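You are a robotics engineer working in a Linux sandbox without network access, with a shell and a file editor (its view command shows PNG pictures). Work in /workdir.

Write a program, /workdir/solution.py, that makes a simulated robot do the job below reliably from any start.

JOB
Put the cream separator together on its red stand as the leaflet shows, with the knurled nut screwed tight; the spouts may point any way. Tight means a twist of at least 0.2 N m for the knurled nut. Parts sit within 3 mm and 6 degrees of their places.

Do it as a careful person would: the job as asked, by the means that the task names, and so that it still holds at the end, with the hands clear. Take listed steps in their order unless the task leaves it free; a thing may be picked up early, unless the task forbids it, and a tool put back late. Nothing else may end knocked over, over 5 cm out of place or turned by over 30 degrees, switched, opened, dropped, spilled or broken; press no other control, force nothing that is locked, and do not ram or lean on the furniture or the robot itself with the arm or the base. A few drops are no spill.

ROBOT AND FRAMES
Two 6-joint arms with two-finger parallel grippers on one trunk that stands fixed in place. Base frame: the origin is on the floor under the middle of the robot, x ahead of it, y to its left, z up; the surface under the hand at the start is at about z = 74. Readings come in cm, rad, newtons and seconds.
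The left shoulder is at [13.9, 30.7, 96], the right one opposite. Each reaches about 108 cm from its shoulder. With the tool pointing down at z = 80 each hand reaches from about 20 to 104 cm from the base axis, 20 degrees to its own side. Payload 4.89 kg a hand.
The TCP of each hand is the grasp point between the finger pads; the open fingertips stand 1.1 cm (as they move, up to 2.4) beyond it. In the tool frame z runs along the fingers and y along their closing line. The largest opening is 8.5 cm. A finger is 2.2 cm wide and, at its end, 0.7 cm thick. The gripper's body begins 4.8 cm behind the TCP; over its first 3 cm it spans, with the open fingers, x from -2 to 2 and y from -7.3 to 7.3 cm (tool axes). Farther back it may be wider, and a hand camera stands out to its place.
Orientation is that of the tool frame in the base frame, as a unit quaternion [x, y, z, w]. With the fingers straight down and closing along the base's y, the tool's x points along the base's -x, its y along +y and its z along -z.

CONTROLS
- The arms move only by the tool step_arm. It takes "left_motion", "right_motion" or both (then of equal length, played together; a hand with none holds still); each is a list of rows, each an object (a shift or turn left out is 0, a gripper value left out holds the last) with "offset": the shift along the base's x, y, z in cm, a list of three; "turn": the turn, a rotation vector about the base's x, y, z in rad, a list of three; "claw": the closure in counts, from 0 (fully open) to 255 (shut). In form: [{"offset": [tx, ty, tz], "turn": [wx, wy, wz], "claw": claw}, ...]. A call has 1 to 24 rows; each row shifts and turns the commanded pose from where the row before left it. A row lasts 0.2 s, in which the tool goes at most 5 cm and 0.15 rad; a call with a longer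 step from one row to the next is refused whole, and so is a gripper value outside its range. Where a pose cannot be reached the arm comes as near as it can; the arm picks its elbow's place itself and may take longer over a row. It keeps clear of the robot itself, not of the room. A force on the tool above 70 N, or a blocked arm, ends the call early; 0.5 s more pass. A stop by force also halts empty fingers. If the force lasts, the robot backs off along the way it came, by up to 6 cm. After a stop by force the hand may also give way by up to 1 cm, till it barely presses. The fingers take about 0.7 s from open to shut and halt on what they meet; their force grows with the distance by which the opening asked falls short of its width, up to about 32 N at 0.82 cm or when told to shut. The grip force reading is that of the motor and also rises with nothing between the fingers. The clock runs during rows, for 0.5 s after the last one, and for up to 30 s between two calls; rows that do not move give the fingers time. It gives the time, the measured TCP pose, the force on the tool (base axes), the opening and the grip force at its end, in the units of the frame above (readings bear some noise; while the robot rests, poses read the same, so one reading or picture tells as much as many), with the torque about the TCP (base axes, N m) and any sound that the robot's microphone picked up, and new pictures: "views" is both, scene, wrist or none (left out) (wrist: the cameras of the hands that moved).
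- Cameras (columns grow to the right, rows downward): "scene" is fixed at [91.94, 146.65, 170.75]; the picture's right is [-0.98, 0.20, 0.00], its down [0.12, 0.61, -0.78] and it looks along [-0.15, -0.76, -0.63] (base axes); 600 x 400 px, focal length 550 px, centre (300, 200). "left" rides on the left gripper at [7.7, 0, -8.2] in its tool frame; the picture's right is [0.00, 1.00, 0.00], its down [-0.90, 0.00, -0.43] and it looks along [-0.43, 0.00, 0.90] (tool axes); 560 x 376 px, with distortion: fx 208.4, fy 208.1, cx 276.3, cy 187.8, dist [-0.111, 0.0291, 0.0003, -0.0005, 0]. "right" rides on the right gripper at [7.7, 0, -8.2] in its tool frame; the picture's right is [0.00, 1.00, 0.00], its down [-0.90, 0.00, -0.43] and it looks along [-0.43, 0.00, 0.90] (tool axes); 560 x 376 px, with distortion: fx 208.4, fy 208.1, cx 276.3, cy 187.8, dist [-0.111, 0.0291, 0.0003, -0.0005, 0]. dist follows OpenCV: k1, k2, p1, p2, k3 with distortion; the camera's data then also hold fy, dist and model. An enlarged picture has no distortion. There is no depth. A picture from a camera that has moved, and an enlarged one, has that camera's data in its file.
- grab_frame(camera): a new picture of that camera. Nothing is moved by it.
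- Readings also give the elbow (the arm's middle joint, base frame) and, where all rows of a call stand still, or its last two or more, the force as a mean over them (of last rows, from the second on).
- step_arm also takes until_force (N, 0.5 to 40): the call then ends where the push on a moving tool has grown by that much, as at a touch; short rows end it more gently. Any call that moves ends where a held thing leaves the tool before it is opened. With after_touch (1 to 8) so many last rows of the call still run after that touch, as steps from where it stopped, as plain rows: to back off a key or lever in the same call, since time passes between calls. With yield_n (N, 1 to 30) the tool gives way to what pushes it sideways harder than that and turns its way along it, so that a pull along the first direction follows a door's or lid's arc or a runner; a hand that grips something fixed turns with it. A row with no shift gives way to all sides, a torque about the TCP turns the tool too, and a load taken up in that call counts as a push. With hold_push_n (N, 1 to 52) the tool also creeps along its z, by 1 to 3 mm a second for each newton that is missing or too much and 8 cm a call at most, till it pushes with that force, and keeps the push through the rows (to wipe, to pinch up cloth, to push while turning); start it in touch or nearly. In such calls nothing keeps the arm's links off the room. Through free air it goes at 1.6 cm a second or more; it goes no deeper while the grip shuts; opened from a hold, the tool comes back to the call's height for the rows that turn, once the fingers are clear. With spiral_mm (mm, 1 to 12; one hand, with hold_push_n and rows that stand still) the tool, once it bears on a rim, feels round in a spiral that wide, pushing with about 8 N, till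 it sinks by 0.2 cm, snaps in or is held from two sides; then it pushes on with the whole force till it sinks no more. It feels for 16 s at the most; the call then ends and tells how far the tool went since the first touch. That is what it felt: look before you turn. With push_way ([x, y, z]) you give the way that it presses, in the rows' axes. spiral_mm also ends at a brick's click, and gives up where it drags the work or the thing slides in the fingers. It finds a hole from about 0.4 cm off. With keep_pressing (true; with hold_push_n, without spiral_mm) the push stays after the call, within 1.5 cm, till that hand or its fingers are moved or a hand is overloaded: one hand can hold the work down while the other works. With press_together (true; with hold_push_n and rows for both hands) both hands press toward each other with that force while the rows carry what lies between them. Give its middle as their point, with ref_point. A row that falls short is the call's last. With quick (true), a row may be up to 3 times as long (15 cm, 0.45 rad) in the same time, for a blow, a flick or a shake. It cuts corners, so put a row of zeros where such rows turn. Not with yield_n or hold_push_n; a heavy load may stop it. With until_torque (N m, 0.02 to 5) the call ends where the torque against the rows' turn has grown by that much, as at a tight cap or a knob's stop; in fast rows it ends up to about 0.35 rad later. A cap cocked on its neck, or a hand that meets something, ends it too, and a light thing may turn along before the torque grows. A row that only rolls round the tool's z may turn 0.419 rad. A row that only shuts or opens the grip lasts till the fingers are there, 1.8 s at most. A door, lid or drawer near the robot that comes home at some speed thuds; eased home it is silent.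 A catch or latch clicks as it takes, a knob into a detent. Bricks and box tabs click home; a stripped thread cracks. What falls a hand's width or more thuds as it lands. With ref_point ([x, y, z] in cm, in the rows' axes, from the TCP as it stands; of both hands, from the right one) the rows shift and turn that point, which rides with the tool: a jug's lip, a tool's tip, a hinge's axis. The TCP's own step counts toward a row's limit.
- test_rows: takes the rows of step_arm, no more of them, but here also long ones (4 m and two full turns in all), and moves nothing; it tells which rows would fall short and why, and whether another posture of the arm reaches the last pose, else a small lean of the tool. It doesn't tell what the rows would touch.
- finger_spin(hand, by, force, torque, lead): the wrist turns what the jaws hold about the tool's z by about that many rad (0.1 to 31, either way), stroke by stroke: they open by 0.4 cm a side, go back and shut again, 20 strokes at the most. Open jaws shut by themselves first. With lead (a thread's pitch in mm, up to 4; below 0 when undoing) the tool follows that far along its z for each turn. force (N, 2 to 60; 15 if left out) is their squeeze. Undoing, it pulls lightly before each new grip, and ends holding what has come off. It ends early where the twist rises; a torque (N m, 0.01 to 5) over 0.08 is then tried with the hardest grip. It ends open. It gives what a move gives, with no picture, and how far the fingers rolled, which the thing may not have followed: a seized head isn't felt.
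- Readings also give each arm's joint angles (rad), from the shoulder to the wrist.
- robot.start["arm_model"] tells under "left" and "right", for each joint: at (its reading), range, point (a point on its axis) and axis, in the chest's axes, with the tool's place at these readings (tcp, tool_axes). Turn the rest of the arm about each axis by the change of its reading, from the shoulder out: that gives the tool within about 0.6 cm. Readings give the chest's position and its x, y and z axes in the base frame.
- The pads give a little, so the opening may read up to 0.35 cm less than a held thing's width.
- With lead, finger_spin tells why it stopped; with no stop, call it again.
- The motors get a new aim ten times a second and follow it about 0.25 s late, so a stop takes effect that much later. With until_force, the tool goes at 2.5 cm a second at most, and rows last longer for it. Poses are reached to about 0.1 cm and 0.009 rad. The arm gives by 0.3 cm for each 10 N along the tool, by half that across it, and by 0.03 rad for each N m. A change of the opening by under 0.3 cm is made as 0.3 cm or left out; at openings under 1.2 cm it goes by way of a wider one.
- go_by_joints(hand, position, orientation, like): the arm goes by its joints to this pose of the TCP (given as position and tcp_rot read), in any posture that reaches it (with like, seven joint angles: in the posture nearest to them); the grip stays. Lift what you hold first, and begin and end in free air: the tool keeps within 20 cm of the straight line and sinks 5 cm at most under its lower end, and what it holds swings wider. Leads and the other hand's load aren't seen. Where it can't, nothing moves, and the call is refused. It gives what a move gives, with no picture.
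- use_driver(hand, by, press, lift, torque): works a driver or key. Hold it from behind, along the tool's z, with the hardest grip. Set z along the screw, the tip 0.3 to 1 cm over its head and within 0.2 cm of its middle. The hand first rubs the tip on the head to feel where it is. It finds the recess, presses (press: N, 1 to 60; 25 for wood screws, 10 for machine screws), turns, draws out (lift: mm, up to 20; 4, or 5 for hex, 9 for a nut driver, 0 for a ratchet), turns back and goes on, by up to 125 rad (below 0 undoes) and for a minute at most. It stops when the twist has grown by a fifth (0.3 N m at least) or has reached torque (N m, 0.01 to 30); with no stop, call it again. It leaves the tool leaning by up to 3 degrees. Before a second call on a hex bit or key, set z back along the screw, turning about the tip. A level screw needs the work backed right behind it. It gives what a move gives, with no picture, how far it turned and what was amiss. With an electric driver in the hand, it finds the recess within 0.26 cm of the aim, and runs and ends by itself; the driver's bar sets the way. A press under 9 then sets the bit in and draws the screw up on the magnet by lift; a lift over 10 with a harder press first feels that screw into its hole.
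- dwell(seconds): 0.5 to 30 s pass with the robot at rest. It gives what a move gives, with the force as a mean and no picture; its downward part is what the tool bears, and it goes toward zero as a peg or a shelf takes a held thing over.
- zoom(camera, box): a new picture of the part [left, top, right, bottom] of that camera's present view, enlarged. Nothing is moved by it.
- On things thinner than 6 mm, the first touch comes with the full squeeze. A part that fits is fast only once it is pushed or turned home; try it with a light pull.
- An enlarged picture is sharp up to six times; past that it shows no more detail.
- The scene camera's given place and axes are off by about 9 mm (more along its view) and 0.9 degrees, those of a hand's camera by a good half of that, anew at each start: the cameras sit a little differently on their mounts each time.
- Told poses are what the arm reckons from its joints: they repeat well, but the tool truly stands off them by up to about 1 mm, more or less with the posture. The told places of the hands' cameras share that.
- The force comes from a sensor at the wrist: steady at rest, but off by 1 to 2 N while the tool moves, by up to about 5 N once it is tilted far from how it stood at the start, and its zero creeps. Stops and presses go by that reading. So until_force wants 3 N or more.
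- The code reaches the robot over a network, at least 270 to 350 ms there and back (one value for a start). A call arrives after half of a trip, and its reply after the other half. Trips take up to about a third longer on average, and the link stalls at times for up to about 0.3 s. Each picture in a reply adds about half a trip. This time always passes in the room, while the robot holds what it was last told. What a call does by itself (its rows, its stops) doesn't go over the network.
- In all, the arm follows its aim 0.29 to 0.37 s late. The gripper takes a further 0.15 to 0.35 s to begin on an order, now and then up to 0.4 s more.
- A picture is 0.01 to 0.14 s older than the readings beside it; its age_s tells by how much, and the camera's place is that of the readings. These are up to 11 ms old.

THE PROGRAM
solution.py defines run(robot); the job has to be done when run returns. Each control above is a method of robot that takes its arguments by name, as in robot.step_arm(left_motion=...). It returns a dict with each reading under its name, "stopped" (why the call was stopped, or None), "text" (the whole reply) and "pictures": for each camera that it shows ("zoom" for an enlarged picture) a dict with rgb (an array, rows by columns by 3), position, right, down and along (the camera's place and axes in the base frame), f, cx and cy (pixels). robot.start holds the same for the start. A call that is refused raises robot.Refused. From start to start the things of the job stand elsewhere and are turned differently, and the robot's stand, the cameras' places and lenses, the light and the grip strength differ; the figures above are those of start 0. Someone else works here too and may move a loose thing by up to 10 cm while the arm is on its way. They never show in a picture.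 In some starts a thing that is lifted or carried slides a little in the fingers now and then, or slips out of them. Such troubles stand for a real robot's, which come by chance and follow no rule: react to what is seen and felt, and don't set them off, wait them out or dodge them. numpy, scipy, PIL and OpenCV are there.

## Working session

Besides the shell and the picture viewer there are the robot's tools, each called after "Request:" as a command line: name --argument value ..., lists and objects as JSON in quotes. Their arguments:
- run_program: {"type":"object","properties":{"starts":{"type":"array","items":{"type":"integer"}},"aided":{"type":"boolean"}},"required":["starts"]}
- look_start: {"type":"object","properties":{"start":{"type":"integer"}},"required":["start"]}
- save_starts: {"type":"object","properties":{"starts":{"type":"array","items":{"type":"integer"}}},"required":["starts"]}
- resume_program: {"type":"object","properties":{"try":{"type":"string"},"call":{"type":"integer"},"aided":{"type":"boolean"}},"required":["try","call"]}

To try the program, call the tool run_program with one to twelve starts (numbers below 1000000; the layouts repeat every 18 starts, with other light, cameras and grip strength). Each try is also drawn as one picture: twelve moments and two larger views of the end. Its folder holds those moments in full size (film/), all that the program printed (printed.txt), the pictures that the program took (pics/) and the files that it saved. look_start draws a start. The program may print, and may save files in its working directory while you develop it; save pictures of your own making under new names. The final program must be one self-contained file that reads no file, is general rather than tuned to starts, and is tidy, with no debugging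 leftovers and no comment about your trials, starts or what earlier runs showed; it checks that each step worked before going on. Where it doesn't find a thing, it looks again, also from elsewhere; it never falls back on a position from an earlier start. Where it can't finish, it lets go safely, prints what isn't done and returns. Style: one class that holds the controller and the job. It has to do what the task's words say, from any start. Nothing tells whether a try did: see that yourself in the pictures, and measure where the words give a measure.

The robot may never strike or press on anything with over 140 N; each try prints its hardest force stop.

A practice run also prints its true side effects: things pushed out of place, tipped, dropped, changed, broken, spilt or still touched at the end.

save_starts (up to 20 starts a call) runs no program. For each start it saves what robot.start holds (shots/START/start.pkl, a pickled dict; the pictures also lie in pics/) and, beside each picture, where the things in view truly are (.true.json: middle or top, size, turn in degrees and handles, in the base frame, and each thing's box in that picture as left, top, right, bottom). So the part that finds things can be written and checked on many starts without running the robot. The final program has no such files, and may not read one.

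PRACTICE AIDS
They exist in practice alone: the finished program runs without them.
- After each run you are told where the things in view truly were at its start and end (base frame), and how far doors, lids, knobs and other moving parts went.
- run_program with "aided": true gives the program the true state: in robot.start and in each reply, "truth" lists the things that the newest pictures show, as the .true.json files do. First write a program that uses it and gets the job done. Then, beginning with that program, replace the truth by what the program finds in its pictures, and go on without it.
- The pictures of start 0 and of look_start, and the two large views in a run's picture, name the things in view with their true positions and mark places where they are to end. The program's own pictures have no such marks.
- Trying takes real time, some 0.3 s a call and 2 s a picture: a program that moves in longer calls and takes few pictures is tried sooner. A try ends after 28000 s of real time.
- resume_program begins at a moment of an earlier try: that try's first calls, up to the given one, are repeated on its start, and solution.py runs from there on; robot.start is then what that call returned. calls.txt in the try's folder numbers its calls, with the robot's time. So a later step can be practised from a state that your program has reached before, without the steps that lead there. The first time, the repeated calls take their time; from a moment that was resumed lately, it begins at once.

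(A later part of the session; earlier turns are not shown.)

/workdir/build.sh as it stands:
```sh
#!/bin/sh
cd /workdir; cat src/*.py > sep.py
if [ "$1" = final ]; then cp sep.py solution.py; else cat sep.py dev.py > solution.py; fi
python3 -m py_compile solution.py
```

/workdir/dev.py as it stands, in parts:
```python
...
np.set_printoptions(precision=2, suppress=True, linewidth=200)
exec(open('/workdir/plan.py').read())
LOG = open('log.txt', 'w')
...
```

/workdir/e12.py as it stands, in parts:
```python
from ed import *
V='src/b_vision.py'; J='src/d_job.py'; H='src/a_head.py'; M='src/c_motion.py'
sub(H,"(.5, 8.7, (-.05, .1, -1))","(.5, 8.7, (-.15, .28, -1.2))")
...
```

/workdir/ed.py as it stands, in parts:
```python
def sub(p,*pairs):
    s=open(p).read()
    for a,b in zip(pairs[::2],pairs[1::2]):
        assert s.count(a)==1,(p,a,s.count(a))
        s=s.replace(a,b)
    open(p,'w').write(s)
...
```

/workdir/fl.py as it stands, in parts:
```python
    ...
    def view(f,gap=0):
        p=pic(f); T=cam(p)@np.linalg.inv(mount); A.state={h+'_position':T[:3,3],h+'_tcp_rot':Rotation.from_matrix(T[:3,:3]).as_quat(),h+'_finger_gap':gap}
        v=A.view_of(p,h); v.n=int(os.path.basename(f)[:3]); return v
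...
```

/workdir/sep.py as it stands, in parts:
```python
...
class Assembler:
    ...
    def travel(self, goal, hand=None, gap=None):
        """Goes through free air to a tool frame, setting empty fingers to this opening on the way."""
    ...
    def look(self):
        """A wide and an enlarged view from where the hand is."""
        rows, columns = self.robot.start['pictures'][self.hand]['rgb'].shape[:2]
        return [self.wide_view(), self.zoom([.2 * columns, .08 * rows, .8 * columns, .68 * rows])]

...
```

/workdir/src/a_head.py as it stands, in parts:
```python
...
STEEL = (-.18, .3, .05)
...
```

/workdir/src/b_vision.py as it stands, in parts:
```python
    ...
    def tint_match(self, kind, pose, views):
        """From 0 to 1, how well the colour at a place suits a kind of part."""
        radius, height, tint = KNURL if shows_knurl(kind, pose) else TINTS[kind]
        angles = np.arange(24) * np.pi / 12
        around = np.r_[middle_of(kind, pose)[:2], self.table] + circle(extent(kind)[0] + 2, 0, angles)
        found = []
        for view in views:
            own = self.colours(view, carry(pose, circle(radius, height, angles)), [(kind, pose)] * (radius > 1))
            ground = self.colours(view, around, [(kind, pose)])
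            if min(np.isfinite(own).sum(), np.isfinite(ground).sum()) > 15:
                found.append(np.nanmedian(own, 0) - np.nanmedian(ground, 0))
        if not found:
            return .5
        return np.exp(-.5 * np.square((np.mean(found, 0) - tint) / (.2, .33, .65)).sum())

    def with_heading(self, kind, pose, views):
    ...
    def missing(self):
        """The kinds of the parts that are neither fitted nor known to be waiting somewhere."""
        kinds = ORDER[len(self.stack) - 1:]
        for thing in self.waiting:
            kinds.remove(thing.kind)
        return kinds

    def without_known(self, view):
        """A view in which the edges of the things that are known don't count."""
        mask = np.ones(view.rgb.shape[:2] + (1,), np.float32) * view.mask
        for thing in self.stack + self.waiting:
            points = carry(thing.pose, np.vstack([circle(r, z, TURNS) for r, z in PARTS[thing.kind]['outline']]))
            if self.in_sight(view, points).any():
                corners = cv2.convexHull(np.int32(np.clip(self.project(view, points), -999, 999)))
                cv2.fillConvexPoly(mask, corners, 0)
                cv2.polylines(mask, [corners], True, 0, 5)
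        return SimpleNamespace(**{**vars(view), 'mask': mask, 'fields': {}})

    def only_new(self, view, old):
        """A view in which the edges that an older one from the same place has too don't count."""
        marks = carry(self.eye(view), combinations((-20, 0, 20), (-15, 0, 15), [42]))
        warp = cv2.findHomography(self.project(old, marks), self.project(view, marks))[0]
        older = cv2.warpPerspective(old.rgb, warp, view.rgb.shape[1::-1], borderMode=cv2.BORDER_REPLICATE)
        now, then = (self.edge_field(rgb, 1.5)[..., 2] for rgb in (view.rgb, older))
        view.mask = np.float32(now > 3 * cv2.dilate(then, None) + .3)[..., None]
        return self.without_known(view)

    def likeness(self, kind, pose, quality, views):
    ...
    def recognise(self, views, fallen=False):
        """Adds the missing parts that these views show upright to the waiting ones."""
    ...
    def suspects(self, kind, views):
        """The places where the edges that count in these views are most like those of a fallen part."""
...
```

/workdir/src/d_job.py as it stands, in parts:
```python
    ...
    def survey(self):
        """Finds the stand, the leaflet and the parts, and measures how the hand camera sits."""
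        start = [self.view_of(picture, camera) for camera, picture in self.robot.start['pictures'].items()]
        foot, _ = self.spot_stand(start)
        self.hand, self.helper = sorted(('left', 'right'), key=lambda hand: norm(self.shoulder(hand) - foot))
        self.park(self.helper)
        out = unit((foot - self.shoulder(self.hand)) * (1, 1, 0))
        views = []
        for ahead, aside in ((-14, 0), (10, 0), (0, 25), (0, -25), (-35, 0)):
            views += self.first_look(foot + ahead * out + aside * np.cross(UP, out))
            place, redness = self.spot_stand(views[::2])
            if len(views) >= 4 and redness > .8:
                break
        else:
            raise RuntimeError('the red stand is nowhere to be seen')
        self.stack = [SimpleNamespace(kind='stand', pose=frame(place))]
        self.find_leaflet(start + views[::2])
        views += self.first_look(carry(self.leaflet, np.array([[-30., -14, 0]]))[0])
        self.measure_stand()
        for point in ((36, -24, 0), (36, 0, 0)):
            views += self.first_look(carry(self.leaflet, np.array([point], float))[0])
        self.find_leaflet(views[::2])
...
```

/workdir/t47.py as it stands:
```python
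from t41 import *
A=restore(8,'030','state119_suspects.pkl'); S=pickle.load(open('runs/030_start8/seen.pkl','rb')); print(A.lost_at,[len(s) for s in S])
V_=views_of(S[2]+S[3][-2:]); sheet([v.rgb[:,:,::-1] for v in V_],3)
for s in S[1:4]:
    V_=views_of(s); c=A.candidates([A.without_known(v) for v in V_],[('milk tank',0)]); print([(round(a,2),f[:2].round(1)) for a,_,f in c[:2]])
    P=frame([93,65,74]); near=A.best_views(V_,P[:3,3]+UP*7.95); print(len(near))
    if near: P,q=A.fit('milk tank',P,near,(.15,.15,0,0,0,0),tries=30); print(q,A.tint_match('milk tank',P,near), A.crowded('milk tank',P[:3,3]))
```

```bash
cd /workdir && cat > tmp/e.py <<'E'
import sys; sys.path.insert(0,'/workdir')
from ed import *
sub('src/b_vision.py',
"""        return np.exp(-.5 * np.square((np.mean(found, 0) - tint) / (.2, .33, .65)).sum())
""","""        miss = (np.mean(found, 0) - tint) / (.2, .33, .65)
        if tint is STEEL and miss[2] > 0:     # steel may glare
            miss[2] /= 2
        return np.exp(-.5 * np.square(miss).sum())
""",
"""    def without_known(self, view):
        \"\"\"A view in which the edges of the things that are known don't count.\"\"\"
        mask = np.ones(view.rgb.shape[:2] + (1,), np.float32) * view.mask
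""","""    def without_known(self, view, counting=1):
        \"\"\"A view in which the edges of the things that are known don't count.\"\"\"
        mask = np.ones(view.rgb.shape[:2] + (1,), np.float32) * counting
""",
"""        view.mask = np.float32(now > 3 * cv2.dilate(then, None) + .3)[..., None]
        return self.without_known(view)
""","""        return self.without_known(view, (now > 3 * cv2.dilate(then, None) + .3)[..., None])
""")
sub('src/d_job.py',
"""        views = []
        for tool, old in self.first_looks:
            with suppress(RuntimeError):
                self.travel(tool, gap=0)
                views += map(self.only_new, self.look(), old)
        for point in self.suspects(kind, views) if views else ():
""","""        views, olds = [], []
        for tool, old in self.first_looks:
            with suppress(RuntimeError):
                self.travel(tool, gap=0)
                views += self.look()
                olds += old
        self.recognise(views, fallen=True)
        if not views or kind not in self.missing():
            return
        for point in self.suspects(kind, list(map(self.only_new, views, olds))):
""")
E
cat ed.py; python3 tmp/e.py; python3 t47.py; cat mock.py | head -80
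```

```text
def sub(p,*pairs):
    s=open(p).read()
    for a,b in zip(pairs[::2],pairs[1::2]):
        assert s.count(a)==1,(p,a,s.count(a))
        s=s.replace(a,b)
    open(p,'w').write(s)
def block(p,start,end,new):
    s=open(p).read(); i=s.index(start); j=s.index(end,i) if end else len(s); open(p,'w').write(s[:i]+new+s[j:])
{'milk tank': array([93.31, 65.07, 77.01])} [10, 2, 4, 4, 2, 4, 4, 4, 4, 2, 2, 2, 4, 4]
[(0.64, array([93. , 64.9])), (0.42, array([ 94.7, -12.3]))]
2
0.786266523524236 0.5539060667913697 False
[(0.72, array([93. , 64.9])), (0.41, array([ 94.9, -12.2]))]
3
0.7951708352158 0.6267365809146019 False
[(0.71, array([93. , 64.9])), (0.29, array([91.1, 64.8]))]
3
0.7843582867975597 0.6542764122521095 False
"""kinematic stand-in for planner debugging: vision answers from truth"""
from vt import *
class Refused(Exception): pass
class Mock:
    Refused=Refused
    def __init__(s,n):
        s.n=n; s.start=pickle.load(open(f'shots/{n}/start.pkl','rb')); s.st={k:v for k,v in s.start.items()}; s.t=0; s.A=None; s.calls=0; s.minroom=[]
    def step_arm(s,until_force=None,until_torque=None,hold_push_n=None,spiral_mm=None,push_way=None,**k):
        (h,rows),=k.items(); h=h.split('_')[0]; A=s.A; assert 0<len(rows)<=24; s.st=dict(s.st); s.st['stopped']=None; s.t+=.9; s.calls+=1
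        T=frame(s.st[h+'_position'],Rotation.from_quat(s.st[h+'_tcp_rot']).as_matrix())
        for r in rows:
            o,w=np.array(r.get('offset',[0,0,0])),np.array(r.get('turn',[0,0,0.]))
            assert norm(o)<=5 and (norm(w)<=.15 or (norm(o)==0 and norm(w)<.419)),r
            T=frame(T[:3,3]+o,spin(w)@T[:3,:3]); s.t+=max(.2,norm(o)/2.5 if until_force else 0)
            if A.arm(T[None],h,0)[2][0]<-1: print('   UNREACH',h,T[:3,3],A.arm(T[None],h,0)[2])
            if 'claw' in r:
                s.st[h+'_finger_gap']=max(8.5*(1-r['claw']/255),s.width if len(rows)==1 or A.held else 0); s.t+=1 if len(r)==1 else 0
            if until_force in (5,12) and A.held and (T@A.held.grip)[2,3]<A.held.goal[2,3]+(.85 if 'nut' in A.held.kind else 0): s.st['stopped']='force'; break
            if until_torque:
                s.rolled+=norm(w)
                if s.rolled>33: s.st['stopped']='torque'; break
        s.st[h+'_position']=T[:3,3]; s.st[h+'_tcp_rot']=Rotation.from_matrix(T[:3,:3]).as_quat(); return s.st
    def zoom(s,camera,box): s.t+=.6; return {'pictures':{'zoom':s.start['pictures'][camera]}}
    def grab_frame(s,camera): s.t+=.6; return s.start
class M(Assembler):
    def spot_stand(s,v): return np.array([72.55,-26.1,74] if s.B else [69.65,32.95,74]),2
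    LF={2:(80.9,23.35,-133.8),3:(72.65,-42.7,179.6),4:(74.5,-40,176.5),5:(81.5,23.25,-131.7),6:(83.35,27.1,-135.2),7:(74.1,-41.35,179.3),0:(83.6,24.55,-136.3),10:(82.7,26.8,-130.5),11:(80.4,26.55,-137.4),14:(81.46,24,-137.5),8:(82.2,23.8,-133.5),9:(79,25.3,-133.2)}
    def find_leaflet(s,v):
        if s.robot.n in s.LF: x,y,a=s.LF[s.robot.n]; s.leaflet=frame([x,y,74])@turned(np.radians(a)); return
        s.leaflet=frame([74+s.j*.5,-41.5+s.j*.6,74])@turned(3.125) if s.B else frame([82+s.j*.7,23.3+s.j*.7,74])@turned(-2.356)
    def calibrate(s,v): return True
    def recognise(s,v,fallen=False):
        if not hasattr(s,'all'): s.all=[NS(kind=k,pose=frame(p)@turned(a-(1.57 if 'ring' in k else 0))) for k,p,a in s.T]
        s.waiting=[t for t in s.all if not any(t is u for u in s.stack)]
    def fit(s,kind,pose,*a,**k): return pose,.9
    def tint_match(s,*a): return 1
    def shows_rubber(s,*a): return True
    def twist_home(s,*a): return True
    def drag(s,sp,p): s.robot.width=1.4; a=sp.pose[:3,3].copy(); r=s.pipe_pinch(sp,sp.pose)[1]; super().drag(sp,p); s.note.append(f"DRAG r{r:.1f} t{p[:3,2].round(2)} {a[:2].round(1)}->{sp.pose[:2,3].round(1)} wall{s.ways_to_take(sp)[2].max():.1f}")
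    def swing_pipe(s,sp): super().swing_pipe(sp); s.note.append(f"SWING ->{np.degrees(np.arctan2(*sp.pose[1::-1,0])):.0f}")
    def plan_sweep(s,sp,pts):
        w=super().plan_sweep(sp,pts)
        if w is not None: s.note.append(f'sweep r{s.room_without(sp,w,1.8).round(1)} t{w[:,:2,2].round(2).tolist()} yaw{s.poses_of(w,s.hand)[:,3].round(1)}')
        return w
    def with_heading(s,k,p,v): return p
    def plan_grip(s,t): s.robot.width=t.hold[3]; return super().plan_grip(t)
    def take(s,t,p): super().take(t,p); q=s.poses_of(s.tool()[None],s.hand)[0]; s.note.append(f"{t.kind[:8]} y{q[3]:.1f} t{-q[5]:.1f} r{s.clearance(frame(-3*UP)@s.tool()[None],s.hand,2,near=s.waiting[:0]+[t])[0]:.1f}")
    def hold_hood(s,t):
        s.robot.width=7.2; super().hold_hood(t); s.robot.width=2.95; s.robot.rolled=0; q=s.poses_of(s.tool(s.helper)[None],s.helper)[0]; s.note.append(f"HOLD y{q[3]:.2f} t{-q[5]:.1f} r{s.clearance(s.tool(s.helper)[None],s.helper,8,near=s.stack)[0]:.1f}")
    def roll_rows(s,a,st):
        if a>0 and not s.note[-1].startswith('str'): s.note.append(f'stroke {a:.1f}')
        return super().roll_rows(a,st)
if __name__=='__main__':
  for n in map(int,sys.argv[1:]):
    r=Mock(n); A=M(r); r.A=A; A.B=n in(3,4,7); A.T=truth(n); A.note=[]; A.j=(n%3-1)*2; t0=time.time(); r.width=0
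    if len(A.T)!=16: print(n,'truth has',len(A.T),'missing',set(ORDER)-{t[0] for t in A.T})
    A.run(); print(n,f't={r.t:.0f} calls={r.calls} cpu={time.time()-t0:.0f}','|'.join(A.note))
```

```bash
cd /workdir && python3 mock.py 0 3 2>&1 | cut -c1-700; cat > plan.py <<'E'
RESUME = None
ATTEMPTS = 12
SLACKS = {'necked disc': .8, 'bowl hood': .4, 'knurled nut': .5}
def tweak(which, d):
    d.go_on = True; d.no_tighten = True
    if which in (8, 0, 4, 12, 7, 2):
        d.only = ['skim milk spout', 'cream spout', 'float chamber', 'float', 'milk tank', 'tap plug']
        d.drops = {'tap plug': {8: [4], 0: [2], 4: [1.3], 7: [3], 12: [6], 2: [1.3]}[which]}
    else:
        d.only = ['bowl bottom', 'bowl hood', 'knurled nut']
        d.drops = {'knurled nut': [1.5, 1.4]}
E
./build.sh
```

```text
The separator is put together.
0 t=582 calls=168 cpu=8 bowl bot y-0.7 t-0.0 r6.8|rubber r y-2.3 t-0.8 r3.2|skimming y0.0 t-0.0 r3.9|skimming y0.3 t-0.0 r4.2|skimming y0.0 t-0.0 r3.8|skimming y0.3 t-0.0 r4.3|skimming y-0.3 t-0.0 r4.2|necked d y-0.3 t-0.0 r5.6|bowl hoo y0.0 t-0.0 r3.0|knurled  y0.5 t-0.0 r4.2|HOLD y0.00 t1.2 r1.0|stroke 5.9|skim mil y-2.4 t-0.8 r5.4|cream sp y-0.1 t-0.0 r5.1|float ch y-0.1 t-0.0 r4.6|float y-0.5 t-0.0 r1.6|milk tan y-0.5 t-0.0 r12.4|tap plug y-0.6 t-0.0 r9.5
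The separator is put together.
3 t=671 calls=193 cpu=22 bowl bot y-0.2 t-0.0 r8.3|rubber r y0.2 t-0.8 r1.9|skimming y-0.9 t-0.0 r3.9|skimming y-0.6 t-0.0 r4.2|skimming y-0.9 t-0.0 r3.9|skimming y-0.6 t-0.0 r4.2|skimming y-1.2 t-0.0 r4.3|necked d y-1.2 t-0.0 r5.8|bowl hoo y-0.1 t-0.0 r1.5|knurled  y-0.0 t-0.0 r4.3|HOLD y-1.13 t1.2 r3.2|stroke 5.8|tap plug y-0.1 t-0.0 r10.9|sweep r[ 5.1  3.5  5.2  6.3  8.   9.  10.9] t[[0.32, -0.55], [0.32, -0.55], [0.32, -0.55], [0.32, -0.55], [0.32, -0.55], [0.32, -0.55], [0.32, -0.55]] yaw[-2.6 -2.6 -2.6 -2.6 -2.6 -2.6 -2.6]|SWING ->142|DRAG r3.6 t[ 0.38 -0.53 -0.76] [113.2 -49.3]->[106.2 -37.1] wall4.0|skim mil y2.5 t-0.4 r3.5|cream sp y-0.4 t-0.0 r3.4|float ch y-0.7 t-0.0 r4.0|float y1
```

Request:
run_program --starts '[8,0,4,12,7,2]' --aided true

```text
start 8: the program ran to its end; ended at 704 s after 305 calls; force stops 0; side effects: none; picture: runs/031_start8/film.png
truly, at the start (base frame, cm): bowl bottom middle [50.4, 30.8, 78.6], turned -118.0 degrees; rubber ring middle [59.0, 5.6, 76.1], turned -122.0 degrees; skimming disc middle [44.0, 21.2, 77.5], turned -135.0 degrees; skimming disc middle [37.9, 15.3, 77.5], turned -135.0 degrees; skimming disc middle [31.8, 9.3, 77.5], turned -135.0 degrees; skimming disc middle [49.9, 15.2, 77.5], turned -135.0 degrees; skimming disc middle [43.9, 9.2, 77.5], turned -135.0 degrees; necked disc middle [37.8, 3.3, 78.2], turned -135.0 degrees; bowl hood middle [61.7, 22.2, 77.6], turned -124.0 degrees; skim milk spout middle [111.0, 48.1, 77.5], turned -135.0 degrees; cream spout middle [87.6, 45.2, 75.6], turned 45.0 degrees; float chamber middle [75.1, 52.9, 76.3], turned -126.0 degrees; float middle [65.8, 41.9, 75.4], turned -118.0 degrees; milk tank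 middle [93.3, 65.1, 77.9], turned -138.0 degrees; tap plug middle [49.8, 0.4, 79.5], turned -121.0 degrees; knurled nut middle [61.6, -13.6, 74.6], turned -99.0 degrees
truly, at the end (base frame, cm): bowl bottom middle [50.4, 30.8, 78.6], turned -118.0 degrees; rubber ring middle [59.0, 5.6, 76.1], turned -122.0 degrees; skimming disc middle [44.0, 21.2, 77.5], turned -135.0 degrees; skimming disc middle [37.9, 15.3, 77.5], turned -135.0 degrees; skimming disc middle [31.9, 9.3, 77.5], turned -135.0 degrees; skimming disc middle [49.9, 15.2, 77.5], turned -135.0 degrees; skimming disc middle [43.9, 9.2, 77.5], turned -135.0 degrees; necked disc middle [37.8, 3.2, 78.2], turned -135.0 degrees; bowl hood middle [61.7, 22.2, 77.6], turned -124.0 degrees; skim milk spout middle [68.1, 30.4, 85.6], turned -121.0 degrees; cream spout middle [71.4, 34.5, 90.1], turned 42.0 degrees; float chamber middle [69.6, 32.9, 93.4], turned -109.0 degrees; milk tank middle [69.6, 32.8, 99.0], turned -137.0 degrees; tap plug middle [69.6, 32.7, 101.1], turned 121.0 degrees; knurled nut middle [61.6, -13.6, 74.6], turned -99.0 degrees
Trying again: the tap plug slipped from the fingers
Trying again: the fingers met something over the tap plug
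Trying again: the tap plug was laid down, to take it in a better grip
Trying again: the tap plug slipped from the fingers
Trying again: the tap plug slipped from the fingers
The separator is put together.

start 0: the program ran to its end; ended at 354 s after 168 calls; force stops 0; side effects: sep plug stand tipped; picture: runs/031_start0/film.png
truly, at the start (base frame, cm): bowl bottom middle [57.4, 40.1, 78.6], turned -145.0 degrees; rubber ring middle [61.5, 5.4, 76.1], turned -134.0 degrees; skimming disc middle [42.2, 26.6, 77.5], turned -135.0 degrees; skimming disc middle [36.2, 20.6, 77.5], turned -135.0 degrees; skimming disc middle [30.2, 14.5, 77.5], turned -135.0 degrees; skimming disc middle [48.2, 20.7, 77.5], turned -135.0 degrees; skimming disc middle [42.2, 14.6, 77.5], turned -135.0 degrees; necked disc middle [36.3, 8.6, 78.2], turned -135.0 degrees; bowl hood middle [62.9, 21.2, 77.6], turned -120.0 degrees; skim milk spout middle [108.9, 44.1, 77.5], turned -140.0 degrees; cream spout middle [85.5, 40.4, 75.6], turned 42.0 degrees; float chamber middle [77.0, 56.8, 76.3], turned -142.0 degrees; float middle [66.0, 44.8, 75.4], turned -146.0 degrees; milk tank middle [90.5, 67.5, 77.9], turned -135.0 degrees; tap plug middle [49.9, 0.2, 79.5], turned -109.0 degrees; knurled nut middle [59.0, -7.2, 74.6], turned -169.0 degrees
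truly, at the end (base frame, cm): bowl bottom middle [57.4, 40.1, 78.6], turned -145.0 degrees; rubber ring middle [61.5, 5.4, 76.1], turned -134.0 degrees; skimming disc middle [42.2, 26.6, 77.5], turned -135.0 degrees; skimming disc middle [36.2, 20.6, 77.5], turned -135.0 degrees; skimming disc middle [30.2, 14.5, 77.5], turned -135.0 degrees; skimming disc middle [48.2, 20.7, 77.5], turned -135.0 degrees; skimming disc middle [42.2, 14.6, 77.5], turned -135.0 degrees; necked disc middle [36.3, 8.6, 78.2], turned -135.0 degrees; bowl hood middle [62.9, 21.2, 77.6], turned -120.0 degrees; skim milk spout middle [68.0, 30.5, 85.6], turned -125.0 degrees; cream spout middle [71.4, 34.6, 90.1], turned 43.0 degrees; float chamber middle [69.5, 32.9, 93.4], turned -158.0 degrees; milk tank middle [69.6, 32.8, 99.0], turned -139.0 degrees; tap plug middle [69.7, 32.8, 101.1], turned 130.0 degrees; knurled nut middle [59.0, -7.2, 74.6], turned -169.0 degrees
Trying again: the tap plug slipped from the fingers
The separator is put together.

start 4: the program ran to its end; ended at 1323 s after 576 calls; force stops 0; side effects: sep chamber on the floor; sep float on the floor; sep tank on the floor; picture: runs/031_start4/film.png
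truly, at the start (base frame, cm): bowl bottom middle [60.5, -15.5, 78.6], turned -156.0 degrees; rubber ring middle [44.8, -39.7, 76.1], turned -177.0 degrees; skimming disc middle [46.6, -15.5, 77.5], turned 176.0 degrees; skimming disc middle [38.1, -14.9, 77.5], turned 176.0 degrees; skimming disc middle [29.6, -14.4, 77.5], turned 176.0 degrees; skimming disc middle [46.1, -23.9, 77.5], turned 176.0 degrees; skimming disc middle [37.6, -23.4, 77.5], turned 176.0 degrees; necked disc middle [29.1, -22.9, 78.2], turned 176.0 degrees; bowl hood middle [59.3, -30.7, 77.6], turned -178.0 degrees; skim milk spout middle [108.0, -50.8, 77.5], turned -162.0 degrees; cream spout middle [90.5, -29.3, 75.6], turned 4.0 degrees; float chamber middle [91.9, -13.5, 76.3], turned 170.0 degrees; float middle [76.7, -16.0, 75.4], turned 169.0 degrees; milk tank middle [112.1, -27.1, 77.9], turned 179.0 degrees; tap plug middle [34.8, -33.0, 79.5], turned -155.0 degrees; knurled nut middle [42.8, -58.6, 74.6], turned -176.0 degrees
truly, at the end (base frame, cm): bowl bottom middle [60.5, -15.5, 78.6], turned -156.0 degrees; rubber ring middle [44.8, -39.7, 76.1], turned -177.0 degrees; skimming disc middle [46.6, -15.5, 77.5], turned 176.0 degrees; skimming disc middle [38.1, -14.9, 77.5], turned 176.0 degrees; skimming disc middle [29.6, -14.4, 77.5], turned 176.0 degrees; skimming disc middle [46.1, -23.9, 77.5], turned 176.0 degrees; skimming disc middle [37.6, -23.4, 77.5], turned 176.0 degrees; necked disc middle [29.1, -22.9, 78.2], turned 176.0 degrees; bowl hood middle [59.3, -30.7, 77.6], turned -178.0 degrees; skim milk spout middle [67.9, -13.3, 78.7], turned -145.0 degrees; cream spout middle [71.7, -4.6, 75.6], turned -11.0 degrees; float chamber middle [-227.6,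 22.9, 5.9], turned -12.0 degrees; float middle [158.6, 31.3, 1.5], turned -175.0 degrees; milk tank middle [76.6, 16.3, 3.9], turned -76.0 degrees; tap plug middle [38.6, -33.6, 74.8], turned -11.0 degrees; knurled nut middle [42.8, -58.6, 74.6], turned -176.0 degrees
Trying again: the tap plug slipped from the fingers
Trying again: the tap plug is out of reach
Trying again: the tap plug is out of reach
Trying again: the tap plug is out of reach
Trying again: the tap plug is out of reach
Trying again: the tap plug is out of reach
Trying again: the tap plug is nowhere to be seen
Trying again: the tap plug is out of reach
Trying again: the tap plug is out of reach
Trying again: the tap plug is out of reach
Trying again: the tap plug is out of reach
Trying again: the tap plug is out of reach
The separator is put together.

start 12: the program ran to its end; ended at 307 s after 153 calls; force stops 0; side effects: none; picture: runs/031_start12/film.png
truly, at the start (base frame, cm): bowl bottom middle [53.6, 36.7, 78.6], turned -155.0 degrees; rubber ring middle [59.9, 4.0, 76.1], turned -146.0 degrees; skimming disc middle [44.7, 23.4, 77.5], turned -139.0 degrees; skimming disc middle [38.2, 17.9, 77.5], turned -139.0 degrees; skimming disc middle [31.8, 12.3, 77.5], turned -139.0 degrees; skimming disc middle [50.2, 17.0, 77.5], turned -139.0 degrees; skimming disc middle [43.8, 11.4, 77.5], turned -139.0 degrees; necked disc middle [37.4, 5.9, 78.2], turned -139.0 degrees; bowl hood middle [65.5, 20.5, 77.6], turned -155.0 degrees; skim milk spout middle [110.3, 47.4, 77.5], turned -138.0 degrees; cream spout middle [86.6, 43.1, 75.6], turned 48.0 degrees; float chamber middle [75.2, 53.5, 76.3], turned -152.0 degrees; float middle [68.2, 43.2, 75.4], turned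 -126.0 degrees; milk tank middle [91.4, 67.9, 77.9], turned -131.0 degrees; tap plug middle [50.7, -0.1, 79.5], turned -132.0 degrees; knurled nut middle [44.0, -8.0, 74.6], turned -142.0 degrees
truly, at the end (base frame, cm): bowl bottom middle [53.6, 36.7, 78.6], turned -155.0 degrees; rubber ring middle [59.9, 4.0, 76.1], turned -146.0 degrees; skimming disc middle [44.7, 23.4, 77.5], turned -139.0 degrees; skimming disc middle [38.2, 17.9, 77.5], turned -139.0 degrees; skimming disc middle [31.8, 12.3, 77.5], turned -139.0 degrees; skimming disc middle [50.2, 17.0, 77.5], turned -139.0 degrees; skimming disc middle [43.8, 11.4, 77.5], turned -139.0 degrees; necked disc middle [37.4, 5.9, 78.2], turned -139.0 degrees; bowl hood middle [65.5, 20.5, 77.6], turned -155.0 degrees; skim milk spout middle [68.7, 30.1, 85.6], turned -107.0 degrees; cream spout middle [70.7, 35.1, 90.1], turned 61.0 degrees; float chamber middle [69.4, 33.0, 93.4], turned -167.0 degrees; milk tank middle [69.4, 33.0, 99.0], turned -130.0 degrees; tap plug middle [69.4, 33.0, 101.0], turned -155.0 degrees; knurled nut middle [44.0, -8.0, 74.6], turned -142.0 degrees
Trying again: the tap plug slipped from the fingers
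The separator is put together.

start 7: the program ran to its end; ended at 1364 s after 599 calls; force stops 0; side effects: none; picture: runs/031_start7/film.png
truly, at the start (base frame, cm): bowl bottom middle [58.6, -11.2, 78.6], turned -172.0 degrees; rubber ring middle [45.9, -36.6, 76.1], turned -178.0 degrees; skimming disc middle [43.5, -13.1, 77.5], turned -180.0 degrees; skimming disc middle [35.0, -13.1, 77.5], turned -180.0 degrees; skimming disc middle [26.5, -13.1, 77.5], turned -180.0 degrees; skimming disc middle [43.6, -21.6, 77.5], turned -180.0 degrees; skimming disc middle [35.1, -21.6, 77.5], turned -180.0 degrees; necked disc middle [26.6, -21.6, 78.2], turned -180.0 degrees; bowl hood middle [56.7, -24.5, 77.6], turned -151.0 degrees; skim milk spout middle [108.5, -51.9, 77.5], turned -159.0 degrees; cream spout middle [93.0, -32.2, 75.6], turned -6.0 degrees; float chamber middle [92.1, -14.0, 76.3], turned -169.0 degrees; float middle [78.6, -9.8, 75.4], turned -179.0 degrees; milk tank middle [111.4, -21.5, 77.9], turned -177.0 degrees; tap plug middle [31.8, -31.2, 79.5], turned 159.0 degrees; knurled nut middle [35.8, -49.7, 74.6], turned -144.0 degrees
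truly, at the end (base frame, cm): bowl bottom middle [58.6, -11.2, 78.6], turned -172.0 degrees; rubber ring middle [45.9, -36.6, 76.1], turned -178.0 degrees; skimming disc middle [43.5, -13.1, 77.5], turned -180.0 degrees; skimming disc middle [35.0, -13.1, 77.5], turned -180.0 degrees; skimming disc middle [26.5, -13.1, 77.5], turned -180.0 degrees; skimming disc middle [43.6, -21.6, 77.5], turned -180.0 degrees; skimming disc middle [35.1, -21.6, 77.5], turned -180.0 degrees; necked disc middle [26.6, -21.6, 78.2], turned -180.0 degrees; bowl hood middle [56.7, -24.5, 77.6], turned -151.0 degrees; skim milk spout middle [70.9, -23.5, 85.6], turned 121.0 degrees; cream spout middle [74.9, -26.3, 90.1], turned -6.0 degrees; float chamber middle [72.4, -26.1, 93.4], turned 174.0 degrees; float middle [72.4, -26.0, 94.0], turned -180.0 degrees; milk tank middle [72.4, -26.1, 99.0], turned -180.0 degrees; tap plug middle [31.5, -27.0, 74.8], turned -81.0 degrees; knurled nut middle [35.8, -49.7, 74.6], turned -144.0 degrees
Trying again: the tap plug slipped from the fingers
Trying again: the tap plug is out of reach
Trying again: the tap plug is out of reach
Trying again: the tap plug is out of reach
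Trying again: the tap plug is out of reach
Trying again: the tap plug is nowhere to be seen
Trying again: the tap plug is out of reach
Trying again: the tap plug is out of reach
Trying again: the tap plug is out of reach
Trying again: the tap plug is out of reach
Trying again: the tap plug is nowhere to be seen
Trying again: the tap plug is out of reach
The separator is put together.

start 2: the program ran to its end; ended at 458 s after 203 calls; force stops 0; side effects: none; picture: runs/031_start2/film.png
truly, at the start (base frame, cm): bowl bottom middle [52.1, 33.4, 78.6], turned -113.0 degrees; rubber ring middle [62.0, 1.5, 76.1], turned -138.0 degrees; skimming disc middle [40.8, 23.2, 77.5], turned -138.0 degrees; skimming disc middle [34.5, 17.5, 77.5], turned -138.0 degrees; skimming disc middle [28.1, 11.9, 77.5], turned -138.0 degrees; skimming disc middle [46.5, 16.8, 77.5], turned -138.0 degrees; skimming disc middle [40.1, 11.2, 77.5], turned -138.0 degrees; necked disc middle [33.8, 5.5, 78.2], turned -138.0 degrees; bowl hood middle [59.4, 25.1, 77.6], turned -136.0 degrees; skim milk spout middle [110.3, 41.8, 77.5], turned -116.0 degrees; cream spout middle [88.1, 42.0, 75.6], turned 45.0 degrees; float chamber middle [77.0, 54.1, 76.3], turned -142.0 degrees; float middle [67.2, 46.2, 75.4], turned -131.0 degrees; milk tank middle [91.2, 67.5, 77.9], turned -136.0 degrees; tap plug middle [48.8, 5.0, 79.5], turned -166.0 degrees; knurled nut middle [54.7, -11.9, 74.6], turned -166.0 degrees
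truly, at the end (base frame, cm): bowl bottom middle [52.1, 33.4, 78.6], turned -113.0 degrees; rubber ring middle [62.0, 1.5, 76.1], turned -138.0 degrees; skimming disc middle [40.8, 23.2, 77.5], turned -138.0 degrees; skimming disc middle [34.5, 17.5, 77.5], turned -138.0 degrees; skimming disc middle [28.1, 11.9, 77.5], turned -138.0 degrees; skimming disc middle [46.5, 16.8, 77.5], turned -138.0 degrees; skimming disc middle [40.1, 11.2, 77.5], turned -138.0 degrees; necked disc middle [33.8, 5.5, 78.2], turned -138.0 degrees; bowl hood middle [59.4, 25.1, 77.6], turned -136.0 degrees; skim milk spout middle [69.1, 30.0, 85.6], turned -101.0 degrees; cream spout middle [71.2, 34.7, 90.1], turned 47.0 degrees; float chamber middle [69.6, 32.8, 93.4], turned -125.0 degrees; milk tank middle [69.6, 32.8, 99.0], turned -134.0 degrees; tap plug middle [69.5, 32.7, 101.0], turned 106.0 degrees; knurled nut middle [54.7, -11.9, 74.6], turned -166.0 degrees
Trying again: the tap plug slipped from the fingers
The separator is put together.
```

```bash
cd /workdir; grep -n "ADD tap plug" runs/031_start4/log.txt; sed -n '/ADD tap plug/,$p' runs/031_start4/log.txt | cut -c1-220 | head -70; echo; sed -n '/ADD tap plug/,$p' runs/031_start0/log.txt | cut -c1-220 | head -50
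```

```text
86:129   309 ADD tap plug
129   309 ADD tap plug
129   309   grip tap plug [ 34.94 -33.02  84.92   2.61  -0.    -0.  ] direct True part tilt 0
131   314    fit tap plug q0.76 [ 34.87 -32.96  74.78] d [-0.03  0.03 -0.02] tilt [0.2 0.2] TRUE [ 34.9 -33.1] [74.8, 84.3] tilt 0 yaw -155.0
133   319    play r 4 force=8 [ 34.93 -33.03  84.87] F 0.4 -0.2 0.6 T 0.03 0.05 0.0 gap 4.0 
134   320    play r 1 [ 34.93 -33.03  84.88] F 0.3 0.0 0.5 T 0.01 0.03 -0.01 gap 1.8 
140   343    play r 1 [ 37.05 -42.96  84.22] F -0.3 1.8 -3.3 T 0.41 -0.06 -0.11 gap 0.0 
140   343 TOPPLE tap plug 1.3 [ 38.24 -34.14  75.92]
140   343 PRINT Trying again: the tap plug slipped from the fingers
144   350 recognise  MISSING ['tap plug']
147   354 recognise  MISSING ['tap plug']
150   358 recognise  MISSING ['tap plug']
165   378 recognise  MISSING ['tap plug']
165   378 SUSPECTS tap plug cpu 40 #3:0.66@39,-34 #0:0.62@39,-34 #11:0.59@39,-34 #8:0.59@39,-34 #5:0.58@39,-34 #2:0.30@127,-26 TRUE [ 38.6 -33.6] [73.3, 76.2] tilt 87 yaw -11.0
174   417 FALLEN tap plug [ 38.65 -33.55] 3.2 [ 38.63 -33.49  74.75] low 73.99 tilt 87 q 0.68 like 0.62 TRUE [ 38.6 -33.6] [73.3, 76.2] tilt 87 yaw -11.0
174   417 PRINT Trying again: the tap plug is out of reach
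177   424 recognise  MISSING ['tap plug']
180   428 recognise  MISSING ['tap plug']
183   431 recognise  MISSING ['tap plug']
198   451 recognise  MISSING ['tap plug']
198   451 SUSPECTS tap plug cpu 40 #1:0.64@39,-34 #3:0.63@39,-34 #12:0.57@39,-34 #9:0.55@39,-33 #6:0.53@39,-34 #2:0.29@125,-26 TRUE [ 38.6 -33.6] [73.3, 76.2] tilt 87 yaw -11.0
207   490 FALLEN tap plug [ 38.67 -33.54] 3.2 [ 38.64 -33.48  74.75] low 73.99 tilt 87 q 0.65 like 0.59 TRUE [ 38.6 -33.6] [73.3, 76.2] tilt 87 yaw -11.0
207   490 PRINT Trying again: the tap plug is out of reach
210   497 recognise  MISSING ['tap plug']
213   500 recognise  MISSING ['tap plug']
216   504 recognise  MISSING ['tap plug']
231   526 recognise  MISSING ['tap plug']
231   526 SUSPECTS tap plug cpu 41 #4:0.64@39,-34 #1:0.62@39,-34 #12:0.58@39,-34 #5:0.57@39,-34 #10:0.57@38,-33 #3:0.34@121,-33 TRUE [ 38.6 -33.6] [73.3, 76.2] tilt 87 yaw -11.0
240   565 FALLEN tap plug [ 38.66 -33.54] 3.2 [ 38.65 -33.46  74.75] low 73.99 tilt 87 q 0.67 like 0.60 TRUE [ 38.6 -33.6] [73.3, 76.2] tilt 87 yaw -11.0
240   565 PRINT Trying again: the tap plug is out of reach
243   572 recognise  MISSING ['tap plug']
246   576 recognise  MISSING ['tap plug']
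249   580 recognise  MISSING ['tap plug']
264   600 recognise  MISSING ['tap plug']
264   600 SUSPECTS tap plug cpu 43 #0:0.65@39,-34 #3:0.64@39,-34 #11:0.60@39,-34 #5:0.60@39,-34 #8:0.38@38,-33 #7:0.28@124,-34 TRUE [ 38.6 -33.6] [73.3, 76.2] tilt 87 yaw -11.0
273   638 FALLEN tap plug [ 38.65 -33.54] 3.2 [ 38.66 -33.48  74.75] low 73.99 tilt 87 q 0.69 like 0.62 TRUE [ 38.6 -33.6] [73.3, 76.2] tilt 87 yaw -11.0
273   638 PRINT Trying again: the tap plug is out of reach
276   646 recognise  MISSING ['tap plug']
279   650 recognise  MISSING ['tap plug']
282   654 recognise  MISSING ['tap plug']
297   675 recognise  MISSING ['tap plug']
297   675 SUSPECTS tap plug cpu 42 #3:0.65@39,-34 #0:0.63@39,-34 #11:0.57@39,-34 #9:0.54@39,-33 #5:0.52@39,-34 #8:0.30@124,-34 TRUE [ 38.6 -33.6] [73.3, 76.2] tilt 87 yaw -11.0
307   720 FALLEN tap plug [123.62 -33.89] 3.2 [122.96 -36.13  75.75] low 74.99 tilt 88 q 0.35 like 0.29 TRUE [ 38.6 -33.6] [73.3, 76.2] tilt 87 yaw -11.0
316   733 FALLEN tap plug [120.47 -33.56] 3.2 [122.4  -33.98  75.75] low 74.99 tilt 87 q 0.30 like 0.28 TRUE [ 38.6 -33.6] [73.3, 76.2] tilt 87 yaw -11.0
325   748 FALLEN tap plug [ 38.68 -33.52] 3.2 [ 38.63 -33.49  74.75] low 73.99 tilt 87 q 0.67 like 0.61 TRUE [ 38.6 -33.6] [73.3, 76.2] tilt 87 yaw -11.0
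325   748 PRINT Trying again: the tap plug is out of reach
328   756 recognise  MISSING ['tap plug']
331   759 recognise  MISSING ['tap plug']
334   763 recognise  MISSING ['tap plug']
349   785 recognise  MISSING ['tap plug']
349   785 SUSPECTS tap plug cpu 50 #3:0.65@39,-34 #1:0.64@39,-34 #5:0.63@39,-34 #10:0.58@39,-34 #9:0.44@38,-33 #4:0.32@120,-34 TRUE [ 38.6 -33.6] [73.3, 76.2] tilt 87 yaw -11.0
358   826 FALLEN tap plug [120.41 -34.06] 3.2 [122.34 -32.64  75.75] low 74.99 tilt 87 q 0.27 like 0.24 TRUE [ 38.6 -33.6] [73.3, 76.2] tilt 87 yaw -11.0
367   849 FALLEN tap plug [123.61 -33.9 ] 3.2 [122.92 -36.18  75.75] low 74.99 tilt 88 q 0.35 like 0.28 TRUE [ 38.6 -33.6] [73.3, 76.2] tilt 87 yaw -11.0
368   861    text heard: thud
376   876 FALLEN tap plug [124.08 -26.7 ] 3.2 [121.8  -25.04  75.75] low 74.99 tilt 87 q 0.31 like 0.28 TRUE [ 38.6 -33.6] [73.3, 76.2] tilt 87 yaw -11.0
379   887 recognise  MISSING ['tap plug']
382   891 recognise  MISSING ['tap plug']
385   896 recognise  MISSING ['tap plug']
388   901 recognise  MISSING ['tap plug']
391   905 recognise  MISSING ['tap plug']
391   905 PRINT Trying again: the tap plug is nowhere to be seen
394   911 recognise  MISSING ['tap plug']
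397   915 recognise  MISSING ['tap plug']
400   919 recognise  MISSING ['tap plug']
415   938 recognise  MISSING ['tap plug']
415   938 SUSPECTS tap plug cpu 49 #7:0.63@39,-34 #11:0.28@127,-26 #5:0.28@73,-12 #4:0.27@124,-34 #10:0.26@74,-7 #12:0.24@78,-14 TRUE [ 38.6 -33.6] [73.3, 76.2] tilt 87 yaw -11.0
424   977 FALLEN tap plug [ 38.69 -33.55] 3.2 [ 38.63 -33.47  74.75] low 73.99 tilt 88 q 0.67 like 0.60 TRUE [ 38.6 -33.6] [73.3, 76.2] tilt 87 yaw -11.0
424   977 PRINT Trying again: the tap plug is out of reach
427   984 recognise  MISSING ['tap plug']
430   988 recognise  MISSING ['tap plug']
433   992 recognise  MISSING ['tap plug']

 99   206 ADD tap plug
 99   206   grip tap plug [49.89  0.16 84.92 -0.26 -0.    0.  ] direct True part tilt 0
101   210    fit tap plug q0.83 [50.    0.23 74.77] d [ 0.11  0.07 -0.03] tilt [-0.  0.] TRUE [49.9  0.2] [74.8, 84.3] tilt 0 yaw -109.0
103   215    play l 4 force=8 [49.99  0.22 84.92] F -0.3 0.6 0.0 T -0.07 -0.06 0.0 gap 4.01 
104   217    play l 1 [50.    0.22 84.93] F -0.2 0.7 0.0 T -0.04 -0.06 0.0 gap 1.8 
106   221    text heard: thud
108   224    play l 1 [ 50.02   0.23 108.23] F -0.4 0.5 -0.4 T -0.07 -0.06 -0.01 gap 0.0 
108   224 DROP tap plug 2 [ 50.02   0.23 108.23]
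108   224 PRINT Trying again: the tap plug slipped from the fingers
111   226 recognise  MISSING ['tap plug']
114   229 recognise  MISSING ['tap plug']
117   232 recognise  MISSING ['tap plug']
132   254 recognise  MISSING ['tap plug']
132   254 SUSPECTS tap plug cpu 60 #2:0.51@56,-8 #1:0.50@56,-8 #11:0.44@56,-8 #10:0.43@56,-9 #13:0.30@57,-9 #3:0.26@99,76 TRUE [56.3 -8.5] [73.5, 76.1] tilt 87 yaw -163.0
141   292 FALLEN tap plug [56.13 -8.38] 3.2 [56.25 -8.44 74.76] low 74.00 tilt 88 q 0.62 like 0.50 TRUE [56.3 -8.5] [73.5, 76.1] tilt 87 yaw -163.0
141   292   grip tap plug [ 58.63 -12.91  76.56  -1.08   0.     0.48] direct True part tilt 88
143   300    fit tap plug q0.59 [54.12 -4.1  74.55] d [ 0.09  0.15 -0.  ] tilt [77.9 39.9] TRUE [56.3 -8.5] [73.5, 76.1] tilt 87 yaw -163.0
145   305    play l 4 force=8 [ 58.67 -12.81  76.49] F -0.8 0.5 0.0 T -0.04 -0.15 -0.04 gap 4.01 
146   307    play l 1 [ 58.65 -12.82  76.63] F -0.9 -0.4 2.6 T -0.03 -0.04 -0.01 gap 1.8 
150   321    fit tap plug q0.79 [ 69.71  32.73 105.59] d [ 0.14 -0.12  0.11] tilt [-1.7 -0.6] TRUE [69.7 32.7] [105.6, 115.1] tilt 1 yaw 130.0
154   326   hover 6.3 [0.   0.02 6.33] [ 69.02  34.04 112.47]
155   326    fit plug foot q0.00 [ 69.67  32.86 102.62] d [0. 0. 0.] tilt [0.1 0.1] TRUE [69.7 32.7] [102.6, 112.2] tilt 2 yaw 130.0
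155   326    fit tube q0.57 [69.79 32.73 96.3 ] d [ 0.12 -0.11  0.  ] tilt [-0.  0.] TRUE [69.6 32.9] [95.1, 103.0] tilt 0 yaw -139.0
158   331   hover 2.2 [-0.03  0.01  2.17] [ 69.03  33.94 108.31]
159   336    play l 19 force=12 [ 68.98  34.02 106.1 ] F -0.1 0.4 10.7 T -0.01 0.2 -0.15 gap 1.8 
159   336   lowered False foot over table 22.27 seat 22.30
160   336    fit tap plug q0.42 [69.84 32.64 96.25] d [ 0.08 -0.13 -0.02] tilt [-0.5 -0.7] TRUE [69.7 32.7] [96.3, 105.8] tilt 2 yaw 130.0
161   336    fit tap plug q0.43 [70.4  31.5  96.27] d [ 0.64 -1.27  0.  ] tilt [-1.  -1.5] TRUE [69.7 32.7] [96.3, 105.8] tilt 2 yaw 130.0
164   348    play l 19 force=38 [ 70.17  31.66 108.13] F -1.8 0.0 32.9 T 0.17 0.25 0.0 gap 0.0 
166   349    fit tap plug q0.75 [69.69 32.85 96.19] d [ 0.02  0.01 -0.11] tilt [0.6 0.9] TRUE [69.7 32.8] [96.3, 105.8] tilt 1 yaw 130.0
166   349   inspect tap plug True miss [ 0.02  0.01 -0.11]
166   349 PRINT The separator is put together.
168   354 END
```

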